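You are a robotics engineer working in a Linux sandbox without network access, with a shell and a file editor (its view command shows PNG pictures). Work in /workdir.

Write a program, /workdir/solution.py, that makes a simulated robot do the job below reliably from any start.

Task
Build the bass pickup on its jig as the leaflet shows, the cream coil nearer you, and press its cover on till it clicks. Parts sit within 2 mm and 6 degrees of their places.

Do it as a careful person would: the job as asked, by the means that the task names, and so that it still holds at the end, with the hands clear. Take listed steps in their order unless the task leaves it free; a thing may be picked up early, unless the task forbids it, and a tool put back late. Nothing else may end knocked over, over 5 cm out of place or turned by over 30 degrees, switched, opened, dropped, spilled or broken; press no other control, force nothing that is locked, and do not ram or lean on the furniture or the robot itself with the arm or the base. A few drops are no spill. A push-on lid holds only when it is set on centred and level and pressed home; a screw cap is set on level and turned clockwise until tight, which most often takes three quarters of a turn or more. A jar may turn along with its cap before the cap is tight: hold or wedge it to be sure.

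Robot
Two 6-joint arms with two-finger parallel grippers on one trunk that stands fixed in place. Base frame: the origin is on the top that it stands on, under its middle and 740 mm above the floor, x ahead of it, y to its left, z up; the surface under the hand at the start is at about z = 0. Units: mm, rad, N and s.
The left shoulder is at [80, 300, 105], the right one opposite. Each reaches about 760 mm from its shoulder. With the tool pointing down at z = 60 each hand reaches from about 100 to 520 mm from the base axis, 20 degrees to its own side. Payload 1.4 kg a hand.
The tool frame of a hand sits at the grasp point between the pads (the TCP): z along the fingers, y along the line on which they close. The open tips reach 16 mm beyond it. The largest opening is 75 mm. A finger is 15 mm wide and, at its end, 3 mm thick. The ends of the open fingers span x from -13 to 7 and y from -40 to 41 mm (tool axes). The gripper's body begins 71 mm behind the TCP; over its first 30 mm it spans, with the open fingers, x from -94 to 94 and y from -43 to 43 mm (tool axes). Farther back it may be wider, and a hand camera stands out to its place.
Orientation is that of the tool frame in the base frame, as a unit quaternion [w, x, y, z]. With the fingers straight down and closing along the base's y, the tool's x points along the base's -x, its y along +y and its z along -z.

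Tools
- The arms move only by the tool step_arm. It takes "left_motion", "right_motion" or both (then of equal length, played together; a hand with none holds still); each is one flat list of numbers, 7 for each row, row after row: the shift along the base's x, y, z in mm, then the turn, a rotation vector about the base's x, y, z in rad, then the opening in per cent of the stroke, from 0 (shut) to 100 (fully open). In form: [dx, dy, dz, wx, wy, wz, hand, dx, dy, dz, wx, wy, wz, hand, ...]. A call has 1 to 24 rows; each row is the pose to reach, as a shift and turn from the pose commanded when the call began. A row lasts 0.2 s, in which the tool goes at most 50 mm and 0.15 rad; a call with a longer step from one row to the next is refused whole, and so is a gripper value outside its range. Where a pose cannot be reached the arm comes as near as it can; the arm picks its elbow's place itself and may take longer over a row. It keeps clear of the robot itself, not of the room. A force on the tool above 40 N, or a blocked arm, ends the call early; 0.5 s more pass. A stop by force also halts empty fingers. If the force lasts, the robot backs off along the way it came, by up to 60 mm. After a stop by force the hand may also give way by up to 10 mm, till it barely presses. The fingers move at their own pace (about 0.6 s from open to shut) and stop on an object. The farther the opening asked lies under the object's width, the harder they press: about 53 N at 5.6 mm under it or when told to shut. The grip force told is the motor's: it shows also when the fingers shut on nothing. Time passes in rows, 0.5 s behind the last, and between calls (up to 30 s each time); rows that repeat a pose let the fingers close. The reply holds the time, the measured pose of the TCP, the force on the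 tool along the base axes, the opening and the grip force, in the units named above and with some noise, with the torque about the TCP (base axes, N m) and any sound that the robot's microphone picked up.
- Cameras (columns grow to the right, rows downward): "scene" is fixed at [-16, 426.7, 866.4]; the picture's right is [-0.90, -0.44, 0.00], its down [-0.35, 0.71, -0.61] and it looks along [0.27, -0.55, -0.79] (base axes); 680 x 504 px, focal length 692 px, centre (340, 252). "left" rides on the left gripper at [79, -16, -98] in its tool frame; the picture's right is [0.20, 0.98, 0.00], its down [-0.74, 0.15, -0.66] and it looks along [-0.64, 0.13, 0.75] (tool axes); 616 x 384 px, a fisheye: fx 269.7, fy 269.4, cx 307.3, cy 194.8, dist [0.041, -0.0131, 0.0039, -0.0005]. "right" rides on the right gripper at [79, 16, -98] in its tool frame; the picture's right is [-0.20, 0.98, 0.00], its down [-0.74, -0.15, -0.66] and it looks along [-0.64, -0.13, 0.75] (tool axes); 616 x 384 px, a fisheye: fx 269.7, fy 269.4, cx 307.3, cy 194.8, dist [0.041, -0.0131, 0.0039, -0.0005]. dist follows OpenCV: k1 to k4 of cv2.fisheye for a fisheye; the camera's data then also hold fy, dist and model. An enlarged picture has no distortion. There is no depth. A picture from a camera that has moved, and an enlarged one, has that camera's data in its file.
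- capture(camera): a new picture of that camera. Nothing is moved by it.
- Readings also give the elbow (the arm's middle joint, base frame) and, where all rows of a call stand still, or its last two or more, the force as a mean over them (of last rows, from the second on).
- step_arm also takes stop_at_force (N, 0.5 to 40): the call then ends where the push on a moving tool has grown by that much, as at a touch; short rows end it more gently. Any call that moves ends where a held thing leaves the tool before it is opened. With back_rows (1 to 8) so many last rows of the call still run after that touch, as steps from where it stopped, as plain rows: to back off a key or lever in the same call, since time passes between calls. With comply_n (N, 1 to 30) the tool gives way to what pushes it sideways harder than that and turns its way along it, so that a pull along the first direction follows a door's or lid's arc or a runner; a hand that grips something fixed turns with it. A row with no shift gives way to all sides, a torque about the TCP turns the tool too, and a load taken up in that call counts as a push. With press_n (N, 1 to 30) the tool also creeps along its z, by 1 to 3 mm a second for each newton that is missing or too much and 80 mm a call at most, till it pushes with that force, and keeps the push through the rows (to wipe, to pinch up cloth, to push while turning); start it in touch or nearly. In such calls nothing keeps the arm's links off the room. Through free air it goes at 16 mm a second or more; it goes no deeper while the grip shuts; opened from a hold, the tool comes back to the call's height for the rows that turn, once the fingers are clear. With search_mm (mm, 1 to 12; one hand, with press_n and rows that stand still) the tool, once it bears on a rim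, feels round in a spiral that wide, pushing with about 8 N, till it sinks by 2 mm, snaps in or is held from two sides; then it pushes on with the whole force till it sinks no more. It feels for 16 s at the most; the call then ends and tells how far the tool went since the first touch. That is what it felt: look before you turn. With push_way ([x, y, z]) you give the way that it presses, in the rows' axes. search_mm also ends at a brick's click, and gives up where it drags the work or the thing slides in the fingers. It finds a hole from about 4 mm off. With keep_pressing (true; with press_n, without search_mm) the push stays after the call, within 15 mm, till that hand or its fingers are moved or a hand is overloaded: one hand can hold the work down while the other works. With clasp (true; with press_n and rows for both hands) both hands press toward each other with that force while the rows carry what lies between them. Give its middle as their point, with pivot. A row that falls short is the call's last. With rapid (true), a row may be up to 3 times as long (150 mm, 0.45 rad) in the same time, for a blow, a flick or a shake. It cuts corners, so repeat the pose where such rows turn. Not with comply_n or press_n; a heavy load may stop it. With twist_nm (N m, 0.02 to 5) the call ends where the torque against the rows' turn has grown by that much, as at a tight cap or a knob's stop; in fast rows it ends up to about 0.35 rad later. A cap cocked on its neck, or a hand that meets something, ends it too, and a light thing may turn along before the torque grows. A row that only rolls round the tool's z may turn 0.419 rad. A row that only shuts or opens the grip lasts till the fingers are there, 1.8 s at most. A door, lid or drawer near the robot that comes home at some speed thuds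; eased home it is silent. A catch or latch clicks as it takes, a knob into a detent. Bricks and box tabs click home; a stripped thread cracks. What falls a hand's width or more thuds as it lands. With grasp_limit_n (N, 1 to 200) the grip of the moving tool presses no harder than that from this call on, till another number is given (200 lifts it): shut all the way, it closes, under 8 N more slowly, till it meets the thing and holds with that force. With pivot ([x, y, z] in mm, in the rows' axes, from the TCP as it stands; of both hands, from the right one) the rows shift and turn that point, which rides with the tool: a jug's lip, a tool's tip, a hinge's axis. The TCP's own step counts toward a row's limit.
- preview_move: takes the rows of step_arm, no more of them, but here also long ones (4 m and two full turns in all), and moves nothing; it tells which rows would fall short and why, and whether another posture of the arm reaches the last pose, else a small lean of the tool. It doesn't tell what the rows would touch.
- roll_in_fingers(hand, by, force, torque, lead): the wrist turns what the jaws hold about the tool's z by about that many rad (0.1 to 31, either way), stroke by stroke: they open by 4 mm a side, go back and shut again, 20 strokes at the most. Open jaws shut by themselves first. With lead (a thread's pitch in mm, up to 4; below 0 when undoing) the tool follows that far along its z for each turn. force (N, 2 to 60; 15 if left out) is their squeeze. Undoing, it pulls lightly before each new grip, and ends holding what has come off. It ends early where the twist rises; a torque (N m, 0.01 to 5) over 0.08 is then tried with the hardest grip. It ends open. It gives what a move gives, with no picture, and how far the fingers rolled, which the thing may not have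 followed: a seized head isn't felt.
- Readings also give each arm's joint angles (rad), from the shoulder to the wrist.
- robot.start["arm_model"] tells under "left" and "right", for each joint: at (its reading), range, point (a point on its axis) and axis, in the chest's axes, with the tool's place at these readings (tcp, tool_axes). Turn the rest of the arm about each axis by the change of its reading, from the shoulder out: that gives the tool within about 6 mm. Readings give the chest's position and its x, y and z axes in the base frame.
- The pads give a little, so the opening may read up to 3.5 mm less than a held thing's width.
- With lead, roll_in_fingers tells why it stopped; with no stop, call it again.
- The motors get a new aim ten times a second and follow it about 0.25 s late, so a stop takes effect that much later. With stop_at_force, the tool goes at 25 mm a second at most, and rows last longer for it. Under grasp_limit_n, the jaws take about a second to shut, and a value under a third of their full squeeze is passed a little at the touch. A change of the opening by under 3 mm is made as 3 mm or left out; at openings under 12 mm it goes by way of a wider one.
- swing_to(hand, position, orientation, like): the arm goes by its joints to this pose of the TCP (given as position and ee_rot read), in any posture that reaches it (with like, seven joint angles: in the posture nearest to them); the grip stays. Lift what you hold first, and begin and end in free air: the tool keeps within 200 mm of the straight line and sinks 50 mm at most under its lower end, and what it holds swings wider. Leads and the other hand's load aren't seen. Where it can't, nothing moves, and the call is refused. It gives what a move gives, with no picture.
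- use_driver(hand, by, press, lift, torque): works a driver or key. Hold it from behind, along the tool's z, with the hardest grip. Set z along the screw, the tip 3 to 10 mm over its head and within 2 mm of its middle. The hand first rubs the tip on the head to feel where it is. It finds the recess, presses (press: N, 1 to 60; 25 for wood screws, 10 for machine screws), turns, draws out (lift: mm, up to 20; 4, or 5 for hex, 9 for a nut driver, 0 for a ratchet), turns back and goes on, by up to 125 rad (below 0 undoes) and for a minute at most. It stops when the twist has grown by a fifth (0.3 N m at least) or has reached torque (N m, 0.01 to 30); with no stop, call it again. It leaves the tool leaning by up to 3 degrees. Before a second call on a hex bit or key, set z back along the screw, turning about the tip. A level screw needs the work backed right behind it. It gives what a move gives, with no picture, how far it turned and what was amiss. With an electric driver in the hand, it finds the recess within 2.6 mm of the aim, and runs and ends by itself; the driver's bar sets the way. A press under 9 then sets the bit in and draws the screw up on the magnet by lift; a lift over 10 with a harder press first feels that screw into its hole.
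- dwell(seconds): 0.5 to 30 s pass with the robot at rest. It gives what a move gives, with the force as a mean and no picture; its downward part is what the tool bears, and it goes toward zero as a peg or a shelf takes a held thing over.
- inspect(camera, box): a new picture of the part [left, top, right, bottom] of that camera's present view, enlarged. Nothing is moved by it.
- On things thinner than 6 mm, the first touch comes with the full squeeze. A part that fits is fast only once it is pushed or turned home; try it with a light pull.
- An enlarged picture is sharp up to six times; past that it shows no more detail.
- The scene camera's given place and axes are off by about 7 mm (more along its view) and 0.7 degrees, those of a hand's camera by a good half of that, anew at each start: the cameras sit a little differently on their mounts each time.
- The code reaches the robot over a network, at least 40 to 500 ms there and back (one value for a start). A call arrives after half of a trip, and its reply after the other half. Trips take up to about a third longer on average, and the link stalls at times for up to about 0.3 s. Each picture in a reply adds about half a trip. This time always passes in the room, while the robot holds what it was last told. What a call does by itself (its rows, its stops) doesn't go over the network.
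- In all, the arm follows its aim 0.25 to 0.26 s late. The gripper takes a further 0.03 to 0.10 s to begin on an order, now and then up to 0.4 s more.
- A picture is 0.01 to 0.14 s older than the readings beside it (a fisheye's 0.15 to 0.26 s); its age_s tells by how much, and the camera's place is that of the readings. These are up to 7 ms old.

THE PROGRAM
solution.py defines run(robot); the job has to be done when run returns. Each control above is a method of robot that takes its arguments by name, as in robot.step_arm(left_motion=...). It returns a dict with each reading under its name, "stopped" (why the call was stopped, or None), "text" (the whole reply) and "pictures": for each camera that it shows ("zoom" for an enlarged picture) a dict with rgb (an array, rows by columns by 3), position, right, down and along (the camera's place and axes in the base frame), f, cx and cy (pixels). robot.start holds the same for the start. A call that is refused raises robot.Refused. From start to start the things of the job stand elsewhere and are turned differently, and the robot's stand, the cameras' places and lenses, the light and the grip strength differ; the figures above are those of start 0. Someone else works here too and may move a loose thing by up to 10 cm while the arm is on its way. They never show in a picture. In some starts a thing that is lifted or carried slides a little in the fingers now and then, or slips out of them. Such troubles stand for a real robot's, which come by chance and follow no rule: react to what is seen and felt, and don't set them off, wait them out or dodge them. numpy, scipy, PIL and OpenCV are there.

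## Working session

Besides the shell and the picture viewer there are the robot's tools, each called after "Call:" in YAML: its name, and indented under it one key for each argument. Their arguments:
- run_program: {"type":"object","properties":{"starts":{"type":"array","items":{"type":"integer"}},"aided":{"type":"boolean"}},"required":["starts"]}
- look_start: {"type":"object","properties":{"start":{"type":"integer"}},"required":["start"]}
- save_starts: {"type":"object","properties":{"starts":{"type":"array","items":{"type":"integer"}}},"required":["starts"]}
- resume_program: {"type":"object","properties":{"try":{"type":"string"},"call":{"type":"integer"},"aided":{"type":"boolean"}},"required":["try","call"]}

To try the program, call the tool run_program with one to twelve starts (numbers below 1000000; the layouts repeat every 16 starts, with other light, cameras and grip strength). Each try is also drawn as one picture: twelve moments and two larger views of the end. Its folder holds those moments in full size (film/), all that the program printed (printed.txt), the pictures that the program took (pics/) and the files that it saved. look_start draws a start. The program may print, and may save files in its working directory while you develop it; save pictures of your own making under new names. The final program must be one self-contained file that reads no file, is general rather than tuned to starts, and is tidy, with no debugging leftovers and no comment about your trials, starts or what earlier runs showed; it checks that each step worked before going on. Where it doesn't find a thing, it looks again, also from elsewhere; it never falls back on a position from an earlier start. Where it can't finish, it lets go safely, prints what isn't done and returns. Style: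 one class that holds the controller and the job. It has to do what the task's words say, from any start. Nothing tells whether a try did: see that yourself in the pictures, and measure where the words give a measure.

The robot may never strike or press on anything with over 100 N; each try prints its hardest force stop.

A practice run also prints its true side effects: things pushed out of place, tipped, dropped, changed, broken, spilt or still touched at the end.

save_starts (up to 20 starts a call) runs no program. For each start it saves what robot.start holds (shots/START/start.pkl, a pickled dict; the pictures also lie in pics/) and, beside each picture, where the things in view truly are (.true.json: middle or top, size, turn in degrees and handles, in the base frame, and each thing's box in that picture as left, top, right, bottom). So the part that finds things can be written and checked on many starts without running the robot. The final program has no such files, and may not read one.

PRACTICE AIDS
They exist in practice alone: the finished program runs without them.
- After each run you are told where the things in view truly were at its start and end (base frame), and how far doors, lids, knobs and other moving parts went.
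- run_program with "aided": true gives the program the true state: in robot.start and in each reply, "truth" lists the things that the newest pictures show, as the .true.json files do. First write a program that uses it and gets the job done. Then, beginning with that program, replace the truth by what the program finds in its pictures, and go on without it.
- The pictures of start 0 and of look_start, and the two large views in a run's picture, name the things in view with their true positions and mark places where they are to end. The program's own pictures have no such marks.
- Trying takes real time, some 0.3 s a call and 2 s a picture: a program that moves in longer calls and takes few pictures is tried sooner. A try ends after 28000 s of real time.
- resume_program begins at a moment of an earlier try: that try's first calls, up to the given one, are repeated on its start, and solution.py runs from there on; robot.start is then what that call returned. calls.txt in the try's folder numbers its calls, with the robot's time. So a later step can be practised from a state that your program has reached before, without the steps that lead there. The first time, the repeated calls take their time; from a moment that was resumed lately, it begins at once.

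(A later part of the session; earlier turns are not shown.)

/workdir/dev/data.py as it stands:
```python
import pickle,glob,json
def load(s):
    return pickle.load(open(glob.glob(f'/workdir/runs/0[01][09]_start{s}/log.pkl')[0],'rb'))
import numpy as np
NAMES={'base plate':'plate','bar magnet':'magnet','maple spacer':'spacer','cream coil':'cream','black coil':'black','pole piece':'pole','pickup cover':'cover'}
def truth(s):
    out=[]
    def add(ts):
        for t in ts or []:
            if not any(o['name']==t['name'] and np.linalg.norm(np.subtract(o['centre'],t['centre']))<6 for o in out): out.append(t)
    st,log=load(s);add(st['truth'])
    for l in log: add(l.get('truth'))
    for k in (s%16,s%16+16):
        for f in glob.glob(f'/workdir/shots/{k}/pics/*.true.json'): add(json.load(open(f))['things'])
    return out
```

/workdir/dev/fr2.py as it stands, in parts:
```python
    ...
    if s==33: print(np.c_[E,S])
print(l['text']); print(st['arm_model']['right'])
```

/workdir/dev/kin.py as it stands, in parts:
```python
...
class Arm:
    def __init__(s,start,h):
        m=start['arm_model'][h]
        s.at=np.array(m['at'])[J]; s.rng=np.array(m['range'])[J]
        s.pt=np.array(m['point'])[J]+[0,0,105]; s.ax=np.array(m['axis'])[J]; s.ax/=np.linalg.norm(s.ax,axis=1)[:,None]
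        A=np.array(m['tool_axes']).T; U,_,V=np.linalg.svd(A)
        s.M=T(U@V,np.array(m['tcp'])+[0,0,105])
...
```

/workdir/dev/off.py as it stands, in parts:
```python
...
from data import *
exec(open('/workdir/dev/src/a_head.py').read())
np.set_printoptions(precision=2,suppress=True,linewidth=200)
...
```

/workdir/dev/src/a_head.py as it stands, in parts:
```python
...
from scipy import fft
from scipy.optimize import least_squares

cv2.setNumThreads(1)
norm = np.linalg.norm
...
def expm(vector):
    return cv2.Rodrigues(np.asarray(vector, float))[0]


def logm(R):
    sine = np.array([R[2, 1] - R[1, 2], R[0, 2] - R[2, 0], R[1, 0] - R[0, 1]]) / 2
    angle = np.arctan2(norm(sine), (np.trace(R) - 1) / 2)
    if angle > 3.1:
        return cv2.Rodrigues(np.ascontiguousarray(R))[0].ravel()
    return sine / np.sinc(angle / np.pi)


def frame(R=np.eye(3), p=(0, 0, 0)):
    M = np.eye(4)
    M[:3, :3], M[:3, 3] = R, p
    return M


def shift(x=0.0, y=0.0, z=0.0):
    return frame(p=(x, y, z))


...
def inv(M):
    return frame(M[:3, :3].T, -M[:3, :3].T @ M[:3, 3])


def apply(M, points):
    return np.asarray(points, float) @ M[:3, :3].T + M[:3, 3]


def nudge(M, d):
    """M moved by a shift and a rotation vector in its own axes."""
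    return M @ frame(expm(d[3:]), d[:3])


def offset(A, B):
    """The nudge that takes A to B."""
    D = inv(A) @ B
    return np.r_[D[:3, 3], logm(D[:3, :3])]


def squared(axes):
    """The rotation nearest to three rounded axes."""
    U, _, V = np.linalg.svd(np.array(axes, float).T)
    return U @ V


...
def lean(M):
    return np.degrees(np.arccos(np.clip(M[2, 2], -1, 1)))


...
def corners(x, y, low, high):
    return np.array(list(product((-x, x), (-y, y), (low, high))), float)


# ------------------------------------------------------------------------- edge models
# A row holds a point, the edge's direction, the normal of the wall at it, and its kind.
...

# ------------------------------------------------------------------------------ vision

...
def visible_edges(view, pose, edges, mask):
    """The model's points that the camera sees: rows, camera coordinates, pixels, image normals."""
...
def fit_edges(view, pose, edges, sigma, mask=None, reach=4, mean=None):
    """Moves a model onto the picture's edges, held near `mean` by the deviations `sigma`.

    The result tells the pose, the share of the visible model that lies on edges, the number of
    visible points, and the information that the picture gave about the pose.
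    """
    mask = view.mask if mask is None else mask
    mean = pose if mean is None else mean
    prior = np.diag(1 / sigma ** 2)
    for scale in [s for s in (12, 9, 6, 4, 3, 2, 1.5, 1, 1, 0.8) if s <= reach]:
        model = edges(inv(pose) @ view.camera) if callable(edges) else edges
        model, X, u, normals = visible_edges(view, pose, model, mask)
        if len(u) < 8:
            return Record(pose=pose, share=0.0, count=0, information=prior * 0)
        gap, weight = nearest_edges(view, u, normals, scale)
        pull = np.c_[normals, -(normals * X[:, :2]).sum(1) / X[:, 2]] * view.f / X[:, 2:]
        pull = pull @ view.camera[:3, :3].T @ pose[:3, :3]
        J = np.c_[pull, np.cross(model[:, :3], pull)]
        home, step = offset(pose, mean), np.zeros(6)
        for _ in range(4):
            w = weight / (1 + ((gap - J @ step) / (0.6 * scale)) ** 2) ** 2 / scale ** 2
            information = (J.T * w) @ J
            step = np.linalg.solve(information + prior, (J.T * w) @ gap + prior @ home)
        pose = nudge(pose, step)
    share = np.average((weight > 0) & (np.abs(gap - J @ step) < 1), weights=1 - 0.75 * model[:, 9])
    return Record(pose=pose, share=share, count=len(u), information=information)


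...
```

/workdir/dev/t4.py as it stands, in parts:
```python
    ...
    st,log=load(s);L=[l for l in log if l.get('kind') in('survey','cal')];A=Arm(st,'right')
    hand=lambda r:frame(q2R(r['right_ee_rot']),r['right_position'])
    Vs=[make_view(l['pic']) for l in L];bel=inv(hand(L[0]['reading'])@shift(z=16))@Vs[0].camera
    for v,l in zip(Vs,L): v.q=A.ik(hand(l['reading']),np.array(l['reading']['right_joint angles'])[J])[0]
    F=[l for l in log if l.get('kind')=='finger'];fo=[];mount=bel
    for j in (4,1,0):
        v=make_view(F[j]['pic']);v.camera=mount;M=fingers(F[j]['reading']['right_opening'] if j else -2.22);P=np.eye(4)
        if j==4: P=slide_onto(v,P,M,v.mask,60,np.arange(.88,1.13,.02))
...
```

View /workdir/v/m.png

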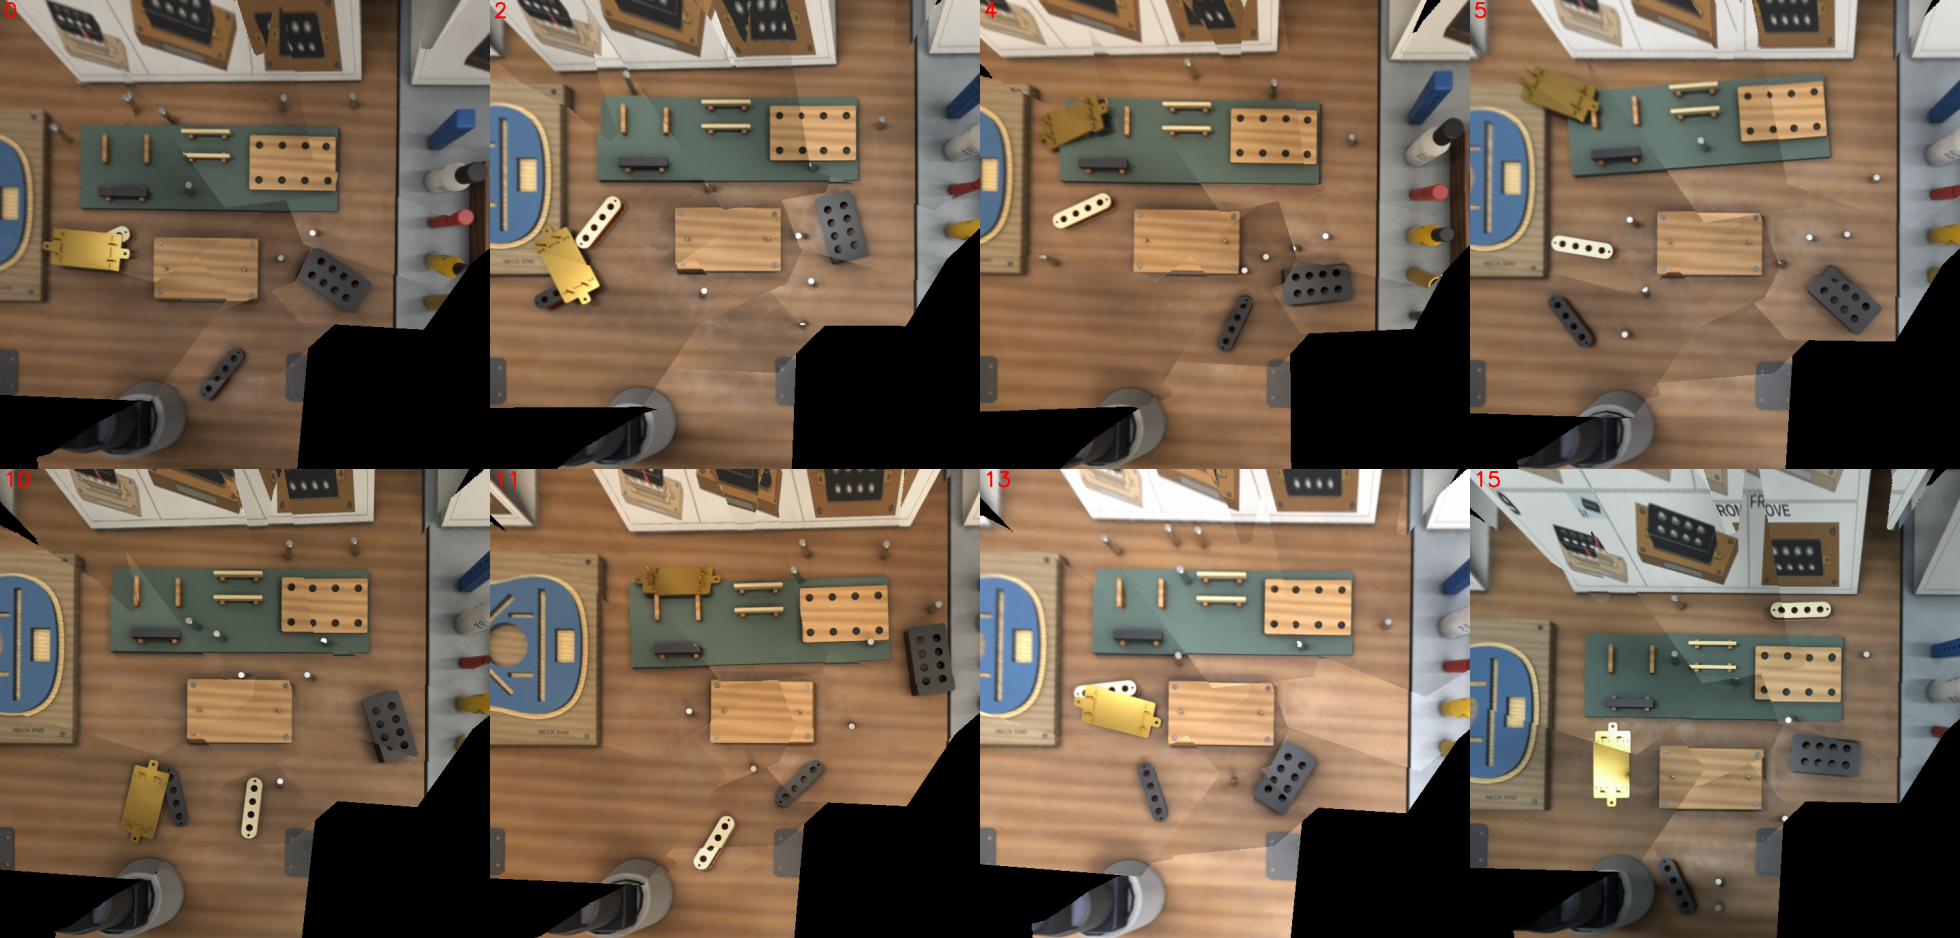

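```bash
cd /workdir; python3 - <<'E'
import re
s=open('dev/src/a_head.py').read()
s=s.replace('''        model = edges(inv(pose) @ view.camera) if callable(edges) else edges
        model, X, u, normals = visible_edges(view, pose, model, mask)
''','''        model, X, u, normals = visible_edges(view, pose, edges, mask)
''')
a=s.index('# ------------------------------------------------------------------------- edge models')
b=s.index('# ------------------------------------------------------------------------------ vision')
open('dev/src/a_head.py','w').write(s[:a])
open('dev/src/c_vision.py','w').write(s[b:])
open('/tmp/models.py','w').write(s[a:b])
E
cat > dev/src/b_model.py <<'E'
# ------------------------------------------------------------------------- edge models
# A row holds a point, the edge's direction, the normal of the wall at it, and its kind:
# a TOP edge shows from everywhere above, a FOOT edge only where its wall faces the camera.

TOP, FOOT = 0, 1
POLE_PLACES = (-28.5, -9.5, 9.5, 28.5)
ROW = 11.5
SHEET = 2.35


def outline(points, normals, z, kind):
    zero = np.zeros(len(points))
    return np.c_[points, zero + z, -normals[:, 1], normals[:, 0], zero, normals, zero, zero + kind]


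def ring(x, y, radius, z, count, kind=TOP):
    a = (np.arange(count) + 0.5) * 2 * np.pi / count
    normals = np.c_[np.cos(a), np.sin(a)]
    return outline(normals * radius + [x, y], normals, z, kind)


def line(a, b, z, count, kind=TOP):
    along = np.subtract(b, a)
    points = a + np.outer((np.arange(count) + 0.5) / count, along)
    return outline(points, np.tile([along[1], -along[0]], (count, 1)) / norm(along), z, kind)


def rounded(x, y, radius, z, counts, kind=TOP):
    """A rectangle with round corners; counts are for a long side, a short side and a corner."""
    arcs = ring(0, 0, radius, z, 4 * counts[2], kind) if counts[2] else np.zeros((0, 10))
    arcs[:, :2] += np.sign(arcs[:, :2]) * [x - radius, y - radius]
    rows = [arcs]
    for s in (1, -1):
        rows.append(line((s * (radius - x), -s * y), (s * (x - radius), -s * y), z, counts[0], kind))
        if counts[1]:
            rows.append(line((s * x, s * (radius - y)), (s * x, s * (y - radius)), z, counts[1], kind))
    return np.vstack(rows)


def strut(a, b, count):
    """An edge of any direction."""
    along = np.subtract(b, a)
    points = a + np.outer(np.linspace(0.1, 0.9, count), along)
    return np.c_[points, np.tile(along / norm(along), (count, 1)), np.zeros((count, 4))]


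def carried(M, edges):
    R = M[:3, :3].T
    return np.c_[apply(M, edges[:, :3]), edges[:, 3:6] @ R, edges[:, 6:9] @ R, edges[:, 9]]


def jig_edges():
    screws = [ring(x, y, 3.97, 16.9, 16) for x in (-66, 66) for y in (-36, 36)]
    return np.vstack([rounded(74.75, 44.75, 4, 16, (36, 22, 0))] + screws)


def plate_edges():
    rows = [rounded(49, 27, 3, SHEET, (30, 0, 2)), rounded(62, 7, 4, SHEET, (1, 0, 3))[:12]]
    for s in (1, -1):
        for a, b, count in (((49, -24), (49, -7.5), 6), ((49, 7.5), (49, 24), 6), ((49.5, -7), (58, -7), 4),
                            ((58, 7), (49.5, 7), 4), ((62, -3), (62, 3), 3)):
            rows.append(line(s * np.array(a), s * np.array(b), SHEET, count))
    top = np.vstack(rows)
    foot = top.copy()
    foot[:, 2], foot[:, 9] = 0, FOOT
    return np.vstack([top, foot, ring(-56, 0, 2.4, SHEET, 14), ring(56, 0, 2.4, SHEET, 14)])


def coil_edges():
    rims = [rounded(44, 11, 11, z, (24, 0, 6), kind) for z, kind in ((13, TOP), (11.5, FOOT), (0, FOOT))]
    return np.vstack(rims + [ring(x, 0, 5, 13, 20) for x in POLE_PLACES]
                     + [ring(x, 0, 1.8, 13, 12) for x in (-39.15, 39.15)])


def cover_edges():
    rims = [rounded(48, 26, 4, z, (30, 16, 3), kind) for z, kind in ((22, TOP), (0, FOOT))]
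    return np.vstack(rims + [ring(x, y, 5.62, 22, 16) for x in POLE_PLACES for y in (-ROW, ROW)])


def bar_edges(half_width):
    ends = round(half_width) + 2
    return np.vstack([rounded(34, half_width, 0.4, z, (24, ends, 0), kind) for z, kind in ((6, TOP), (0, FOOT))])


def pole_edges(eye):
    """The outline of a pole as it shows from this point of its own frame."""
    bearing = np.arctan2(eye[1], eye[0])
    half = np.arccos(min(4.75 / max(norm(eye[:2]), 1e-6), 1))
    sides = [4.75 * np.array([np.cos(a), np.sin(a)]) for a in (bearing - half, bearing + half)]
    rows = [strut(np.r_[side, 0], np.r_[side, 24], 14) for side in sides]
    for z, open_to_view in ((24, eye[2] > 24), (0, eye[2] < 0)):
        rim = ring(0, 0, 4.45, abs(z - 0.3), 24)
        rows.append(rim[(rim[:, 6:8] @ eye[:2] > 0) != open_to_view])
    return np.vstack(rows)


def finger_edges(gap):
    """The fingers' edges that the hand camera sees, in the hand frame."""
    inner, outer, knee, root, rear, heel, back = np.array([
        (5.43, -0.03, -1.96), (5.67, 2.77, -0.84), (5.93, 7.65, -29.06), (6.3, 26.72, -75.12),
        (-5.18, 0.08, -1.64), (-17.75, 0.09, -15.49), (-34.17, 1.2, -33.59)])
    fingers = []
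    for side, least_gap in ((-1, 10), (1, 70)):
        rows = [strut(outer, knee, 16), strut(knee, knee + 0.75 * (root - knee), 14),
                strut(0.8 * inner + 0.2 * outer, 0.2 * inner + 0.8 * outer, 2)]
        if gap > least_gap:
            rows += [strut(inner, rear, 6), strut(rear, heel, 8), strut(heel, back, 12)]
        rows = np.vstack(rows)
        rows[:, 1] += gap / 2
        rows[:, [1, 4]] *= side
        fingers.append(rows)
    return np.vstack(fingers)


# ------------------------------------------------------------------------------ solids
# A block is an upright box with rounded sides: its middle, its half sizes and the radius.

def block(x, y, top, radius=0.0, at=(0, 0)):
    return [*at, top / 2, x, y, top / 2, radius]


def distances(thing, points):
    """How far each point lies outside a thing; negative inside."""
    blocks = np.array(KINDS[thing.kind].blocks)
    over = np.abs(apply(inv(thing.pose), points)[..., None, :] - blocks[:, :3]) - blocks[:, 3:6]
    flat = over[..., :2] + blocks[:, 6:]
    flat = norm(np.maximum(flat, 0), axis=-1) + np.minimum(flat.max(-1), 0) - blocks[:, 6]
    return np.maximum(flat, over[..., 2]).min(-1)


def hidden_by(thing, eye, points):
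    """Which points a thing hides from the eye, or nearly so."""
    rays = (eye - points) / norm(eye - points, axis=1, keepdims=True)
    samples = points[:, None] + rays[:, None] * np.arange(2, 50, 2.0)[:, None]
    return (distances(thing, samples + [0, 0, 0.6]) < 0.6).any(1)


# The height, the span in x and the thickness of a finger, from its end upward.
FINGER = np.array([(0, -5.5, 5.8, 2.8), (-29, -30, 6, 7.7), (-56, -60, 6.3, 19), (-70, -97, 7, 27), (-82, -97, 8, 28)])


def hand_bodies(gap):
    """Convex pieces of the hand that may show in its camera."""
    bodies = [np.array(list(product((-92, 9), (-45, 45), (-75, -100))), float)]
    for side in (-1, 1):
        cuts = [[(x, side * (gap / 2 + y), z) for x in (rear, front) for y in (0, thick)]
                for z, rear, front, thick in FINGER]
        bodies += [np.array(a + b) for a, b in zip(cuts, cuts[1:])]
    return bodies


def hand_cloud(gap):
    """Points on the fingers, the gripper's body, the camera and the wrist."""
    points = []
    for z in np.r_[0:-12:-3, -12:-45:-6, -45:-71:-12.5]:
        rear, front, thick = (np.interp(-z, -FINGER[:, 0], FINGER[:, k]) for k in (1, 2, 3))
        xs = np.linspace(rear, front, int((front - rear) / (4 - z / 8)) + 2)
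        points += [(x, side * (gap / 2 + y), z) for x in xs for y in (0, thick) for side in (-1, 1)]
    points += product(np.linspace(-97, 8, 6), np.linspace(-44, 44, 5), (-78, -117))
    points += product((70, 86, 102), (0, 16, 32), (-101, -133))
    points += product((-80, -44, -8), (-36, 36), (-170, -230))
    return np.array(points)


# ------------------------------------------------------------------------------- parts
# top: the level of its upper face. grip: the level that the fingers' end goes down to.
# lead: how far above its seat it meets what guides it. drop: from how high it may be let go.

def bar(half_width):
    return Record(edges=bar_edges(half_width), blocks=[block(34, half_width, 6)], width=2 * half_width,
                  top=6, grip=1.2, lead=2, drop=0.3)


def coil(grip):
    return Record(edges=coil_edges(), blocks=[block(44, 11, 13, 11)], width=22, top=13, grip=grip, lead=6, drop=4.2)


KINDS = {
    "plate": Record(edges=plate_edges(), width=54, top=SHEET, grip=-0.5, lead=6, drop=2.5,
                    blocks=[block(49, 27, SHEET, 3), block(62, 7, SHEET, 4)]
                    + [block(1.5, 1.5, SHEET + 12, 1.5, at) for at in product((-39.2, 39.2), (-ROW, ROW))]),
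    "magnet": bar(6),
    "spacer": bar(2.5),
    "black coil": coil(5),
    "cream coil": coil(10),
    "pole": Record(blocks=[block(4.75, 4.75, 24, 4.75)], width=9.5, top=24, grip=16, lead=19, drop=12),
    "cover": Record(edges=cover_edges(), blocks=[block(48, 26, 22, 4)], width=52, top=22, grip=9, lead=21, drop=5),
    "jig": Record(edges=jig_edges(), top=16,
                  blocks=[block(75, 45, 16, 4), block(2, 2, 22, 2, (-56, 0)), block(2, 2, 22, 2, (56, 0))]),
    "mat": Record(edges=rounded(190, 62, 2, 8, (60, 24, 0)), top=8,
                  blocks=[block(190, 62, 8), block(62, 39, 15, 0, (128, 15))]
                  + [block(4, 21, 15, 0, (x, 34)) for x in (-148, -88)]),
    "trunk": Record(blocks=[block(55, 55, 45, 55), block(45, 45, 110, 30), block(30, 30, 900, 30)]),
    "shoulder": Record(blocks=[block(45, 45, 130, 30), block(36, 98, 6)]),
}


E
cat > dev/src/d_arm.py <<'E'


# ---------------------------------------------------------------------------- the robot

DOWN = np.diag([-1.0, 1, -1, 1])
TIP = shift(z=16)
JOINTS = [0, 1, 3, 4, 5, 6]
WIDE, CLOSE, FINGERS = [130, 0, 486, 300], [170, 45, 446, 300], [180, 80, 436, 330]
CRUISE = 56

# A fading shake of the joints that frees them from their friction and play.
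SHAKE = np.outer([1, -0.8, 0.6, -0.45, 0.3, -0.2, 0.1, 0], [6, -6, 6, -10, 10, 12]) / 1000

# Radius and bearing from the shoulder, yaw and outward tilt of the tool, and its height.
SURVEY = ((290, -20, -75, 10, 170), (410, 0, 0, 10, 135), (425, 22, -45, 12, 125), (440, 42, -75, 10, 135),
          (370, 40, -75, 10, 170), (370, 62, -75, 0, 120), (400, 60, 75, 10, 150), (210, 30, 0, 0, 150),
          (170, 50, 45, 0, 135), (170, 85, -75, 10, 150), (210, -10, 0, 0, 150))


class PickupBuilder:
    """Moves the right arm, keeps a map of the bench and builds the pickup."""

    class Setback(Exception):
        """A step went wrong in a way that may allow another attempt."""

    def __init__(self, robot):
        self.robot = robot
        self.reading = robot.start
        model = robot.start["arm_model"]["right"]
        chest = np.array(robot.start["chest position"])
        self.zero, self.limits = np.array(model["at"])[JOINTS], np.array(model["range"])[JOINTS]
        self.pivots = np.array(model["point"])[JOINTS] + chest
        self.axes = np.array([axis / norm(axis) for axis in np.array(model["axis"])[JOINTS]])
        self.rest = frame(squared(model["tool_axes"]), model["tcp"] + chest) @ TIP
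        self.shoulder = shift(*self.pivots[0, :2])
        self.errors = np.zeros(6)
        self.mount = None
        self.opening = 75.0
        self.held = None
        self.jig = None
        self.views = []
        self.things = [Record(kind="trunk", pose=np.eye(4), built=False),
                       Record(kind="shoulder", pose=self.shoulder, built=False)]
        self.take_in(robot.start)

    # ------------------------------------------------------------------ kinematics

    def chain(self, q):
        """The hand's pose, and the points and directions of the joints' axes."""
        M, pivots, axes = np.eye(4), [], []
        for pivot, axis, angle in zip(self.pivots, self.axes, q - self.zero):
            pivots.append(apply(M, pivot))
            axes.append(M[:3, :3] @ axis)
            R = expm(axis * angle)
            M = M @ frame(R, pivot - R @ pivot)
        return M @ self.rest, np.array(pivots), np.array(axes)

    def pose_at(self, q):
        return self.chain(q)[0]

    def solve(self, pose, q=None):
        """The joints that bring the hand to a pose, or nearest to it."""
        if q is None:
            out = pose[:2, 3] - self.shoulder[:2, 3]
            bearing = np.arctan2(out[1], out[0])
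            yaw = (np.arctan2(-pose[0, 1], pose[1, 1]) - bearing + np.pi) % (2 * np.pi) - np.pi
            q = self.zero + np.r_[bearing * self.axes[0, 2], 0, 0, 0, 0, yaw * self.axes[5, 2]]
        for _ in range(25):
            M, pivots, axes = self.chain(q)
            miss = np.r_[pose[:3, 3] - M[:3, 3], 200 * logm(pose[:3, :3] @ M[:3, :3].T)]
            if np.abs(miss).max() < 0.002:
                break
            J = np.vstack([np.cross(axes, M[:3, 3] - pivots).T, 200 * axes.T])
            step = np.linalg.solve(J.T @ J + np.eye(6), J.T @ miss)
            q = q + step * min(1, 0.4 / np.abs(step).max())
        return q

    def within_reach(self, pose, margin=0.05):
        q = self.solve(pose)
        M, pivots, _ = self.chain(q)
        slack = norm(np.diff(pivots[1:4], axis=0), axis=1).sum() - norm(pivots[3] - pivots[1])
        room = np.abs(q - self.errors - self.limits.mean(1)) < np.ptp(self.limits, axis=1) / 2 - margin
        return norm(offset(M, pose)) < 0.01 and slack > 160 * margin and room.all()

    # ---------------------------------------------------------------------- motion

    def take_in(self, reply):
        """Works out from a reply where the joints and the hand are."""
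        self.reading = reply
        w, *xyz = reply["right_ee_rot"]
        read = frame(Rotation.from_quat([*xyz, w]).as_matrix(), reply["right_position"]) @ TIP
        self.q = self.solve(read, np.array(reply["right_joint angles"])[JOINTS])
        self.hand = self.pose_at(self.q + self.errors)
        self.gap = reply["right_opening"]

    def play(self, poses, **options):
        """Runs through poses as the arm reads them; tells whether nothing stopped it."""
        start = self.pose_at(self.q) @ inv(TIP)
        poses = [pose @ inv(TIP) for pose in poses]
        for k in range(0, len(poses), 24):
            rows = [np.r_[pose[:3, 3] - start[:3, 3], logm(pose[:3, :3] @ start[:3, :3].T), self.opening / 0.75]
                    for pose in poses[k:k + 24]]
            self.take_in(self.robot.step_arm(right_motion=np.concatenate(rows).tolist(), **options))
            self.odd(options)  #D
            if self.reading["stopped"] or "out of reach" in self.reading["text"]:
                return False
            start = poses[min(k + 24, len(poses)) - 1]
        return True

    def as_read(self, pose):
        return self.solve(pose) - self.errors

    def glide(self, pose, pace=25, shake=False, **options):
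        """Moves the hand along a straight line, `pace` mm to a row."""
        q = self.as_read(pose)
        start = self.pose_at(self.q)
        way = offset(start, self.pose_at(q))
        count = int(max(norm(way[:3]) / pace, norm(way[3:]) / 0.1)) + 1
        poses = [nudge(start, way * k / count) for k in range(1, count + 1)]
        if shake:
            poses += [self.pose_at(q + row) for row in SHAKE]
        return self.play(poses + poses[-1:], **options)

    def swing(self, *stations):
        """Moves through joint readings, all joints together."""
        poses = []
        for a, b in zip((self.q,) + stations, stations):
            fine = [self.pose_at(q) for q in np.linspace(a, b, 13)]
            ways = [offset(A, B) for A, B in zip(fine, fine[1:])]
            count = int(12 * max(max(norm(way[:3]) / 38, norm(way[3:]) / 0.13) for way in ways)) + 1
            poses += [self.pose_at(q) for q in np.linspace(a, b, count + 1)[1:]]
        return self.play(poses + poses[-1:])

    def rise(self):
        """Lifts the hand, and what it holds, above everything on the bench."""
        missing = CRUISE - apply(self.hand, self.cloud())[:, 2].min()
        if missing > 4:
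            heights = [h for h in np.linspace(missing, 0, 6)[:-1] if self.within_reach(shift(z=h) @ self.hand, 0.015)]
            self.glide(shift(z=max(heights, default=missing / 5)) @ self.hand, 14)

    def travel(self, pose):
        """Goes to a pose in free air by the order of joints that keeps clearest of things."""
        self.rise()
        goal = self.as_read(pose)
        cloud = self.cloud()[::3]
        groups = np.array([0, 1, 1, 1, 1, 2])
        ways = []
        for first in list(product((False, True), repeat=3))[:-1]:
            via = np.where(np.array(first)[groups], goal, self.q)
            path = np.vstack([np.linspace(self.q, via, 8), np.linspace(via, goal, 8)])
            points = np.array([apply(self.pose_at(q + self.errors), cloud) for q in path])
            room = self.clearance(points, self.held).min(1)
            ways.append((np.maximum(15 - room, 0).max() + 4 * any(first), (via, goal) if any(first) else (goal,)))
        if not self.swing(*min(ways, key=lambda way: way[0])[1]):
            self.check_grip()
            self.swing(goal)
        self.check_grip()
        if norm(self.hand[:3, 3] - pose[:3, 3]) > 35:
            raise self.Setback("the hand did not get where it was sent")

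    def set_opening(self, width, **options):
        self.opening = float(np.clip(width, 0, 75))
        self.play([self.pose_at(self.q)] * 2, **options)

    def park_left_arm(self):
        way = np.r_[np.subtract([280, 430, 150], self.reading["left_position"]), 0, 0, 0.5]
        rows = [np.r_[way * k / 6, 100] for k in range(1, 7)]
        self.take_in(self.robot.step_arm(left_motion=np.concatenate(rows).tolist()))

    # --------------------------------------------------------------------- the map

    def cloud(self):
        """Points of the hand and of what it holds."""
        points = hand_cloud(self.gap)
        if self.held:
            x, y, z = KINDS[self.held.kind].blocks[0][3:6]
            points = np.vstack([np.repeat(apply(self.held.grasp, corners(x, y, 0, 2 * z)), 3, axis=0), points])
        return points

    def clearance(self, points, but=None):
        """How far each point lies from the nearest thing other than `but`, or above the bench."""
        room = points[..., 2]
        for thing in self.things:
            if thing is not but:
                room = np.minimum(room, distances(thing, points))
        return room

    def floor(self, points, but=None):
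        """The level of whatever lies beneath each point."""
        level = np.zeros(points.shape[:-1])
        for thing in self.things:
            if thing is not but and lean(thing.pose) < 30:
                local = apply(inv(thing.pose), points)
                for x, y, _, length, width, height, _ in KINDS[thing.kind].blocks:
                    over = (np.abs(local[..., 0] - x) < length) & (np.abs(local[..., 1] - y) < width)
                    level = np.maximum(level, over * (thing.pose[2, 3] + 2 * height))
        return level

    def parts(self, kind, built=False):
        return [thing for thing in self.things if thing.kind == kind and thing.built == built]

    def forget(self, part):
        self.things = [thing for thing in self.things if thing is not part]

E
python3 - <<'E'
s=open('/workdir/dev/src/a_head.py').read()
s=s.replace("from scipy.optimize import least_squares\n","from scipy.optimize import least_squares\nfrom scipy.spatial.transform import Rotation\n")
open('/workdir/dev/src/a_head.py','w').write(s)
import pickle,sys
sys.path.insert(0,'dev')
from data import *
st,log=load(33)
print([k for k in st], st['arm_model']['right'], st['chest position'])
print(log[3]['text'] if 'text' in log[3] else log[2]['text'])
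E
ls runs/012_start0 runs/012_start0/pics | head -30; head -5 runs/012_start0/calls.txt | cut -c1-200
```

```text
['stopped', 'text', 't', 'left_position', 'left_ee_rot', 'left_wrist_force', 'left_torque', 'left_opening', 'left_grip_force', 'left_joint angles', 'left_elbow', 'right_position', 'right_ee_rot', 'right_wrist_force', 'right_torque', 'right_opening', 'right_grip_force', 'right_joint angles', 'right_elbow', 'chest position', 'chest axes', 'truth', 'pictures', 'arm_model'] {'at': [0.00436, 0.43337, 0.0, 1.27112, 1.43152, 1.56643, 0.00908], 'range': [[-2.58309, 3.01942], [-1.53589, 2.05949], [0.0, 0.0], [0.03491, 3.05433], [-1.53589, 1.53589], [0.03491, 3.10669], [-2.05949, 2.05949]], 'point': [[60.0, -300.0, -40.9], [80.0, -299.9, 0.0], [80.0, -299.9, 0.0], [190.8, -299.4, 239.6], [441.7, -298.3, 266.5], [481.6, -298.1, 192.7], [442.3, -298.2, 157.2]], 'axis': [[0.0, 0.0, 1.0], [-0.0044, 1.0, 0.0], [0.0, 0.0, 0.0], [-0.0044, 1.0, 0.0], [-0.0044, 1.0, 0.0], [-1.0, -0.0044, -0.0056], [0.0056, 0.0044, -1.0]], 'slides': [False, False, False, False, False, False, False], 'tcp': [399.0, -297.4, 25.9], 'tool_axes': [[-1.0, 0.0047, -0.0056], [0.0047, 1.0, 0.0044], [0.0056, 0.0044, -1.0]]} [0.1, -0.1, 105.1]
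t: 5.3
left_position: [279.9, 430.4, 149.1]
left_ee_rot: [0.002, -0.26, 0.966, 0.002]
left_wrist_force: [0.9, 0.8, 0.7]
left_torque: [0.0, 0.0, 0.07]
left_opening: 74.9
left_grip_force: 0.1
left_joint angles: [-0.531, 0.105, 0.0, 1.62, 1.412, 1.574, -0.007]
left_elbow: [101.1, 324.1, 368.1]
right_position: [406.4, -173.3, 149.9]
right_ee_rot: [0.118, -0.171, 0.978, 0.02]
right_wrist_force: [0.1, -0.1, 0.6]
right_torque: [-0.01, -0.01, 0.02]
right_opening: 0.0
right_grip_force: 45.8
right_joint angles: [0.351, 0.326, 0.0, 1.33, 1.244, 1.573, 0.003]
right_elbow: [157.9, -264.1, 355.3]
right joints allow a turn about the tool's z of: [2.094, -2.094]
chest position: [0.1, -0.1, 105.1]
chest axes: [[1.0, 0.0, 0.0], [0.0, 1.0, 0.0], [0.0, 0.0, 1.0]]
runs/012_start0:
calls.txt
film
film.png
log.pkl
pics
printed.txt
solution.py

runs/012_start0/pics:
000_left.json
000_left.png
000_right.json
000_right.png
000_scene.json
000_scene.png
005_zoom.json
005_zoom.png
006_zoom.json
006_zoom.png
008_zoom.json
008_zoom.png
009_zoom.json
009_zoom.png
1 2.0 s step_arm
2 4.0 s step_arm
3 6.5 s step_arm
4 6.5 s inspect
5 6.7 s inspect
```

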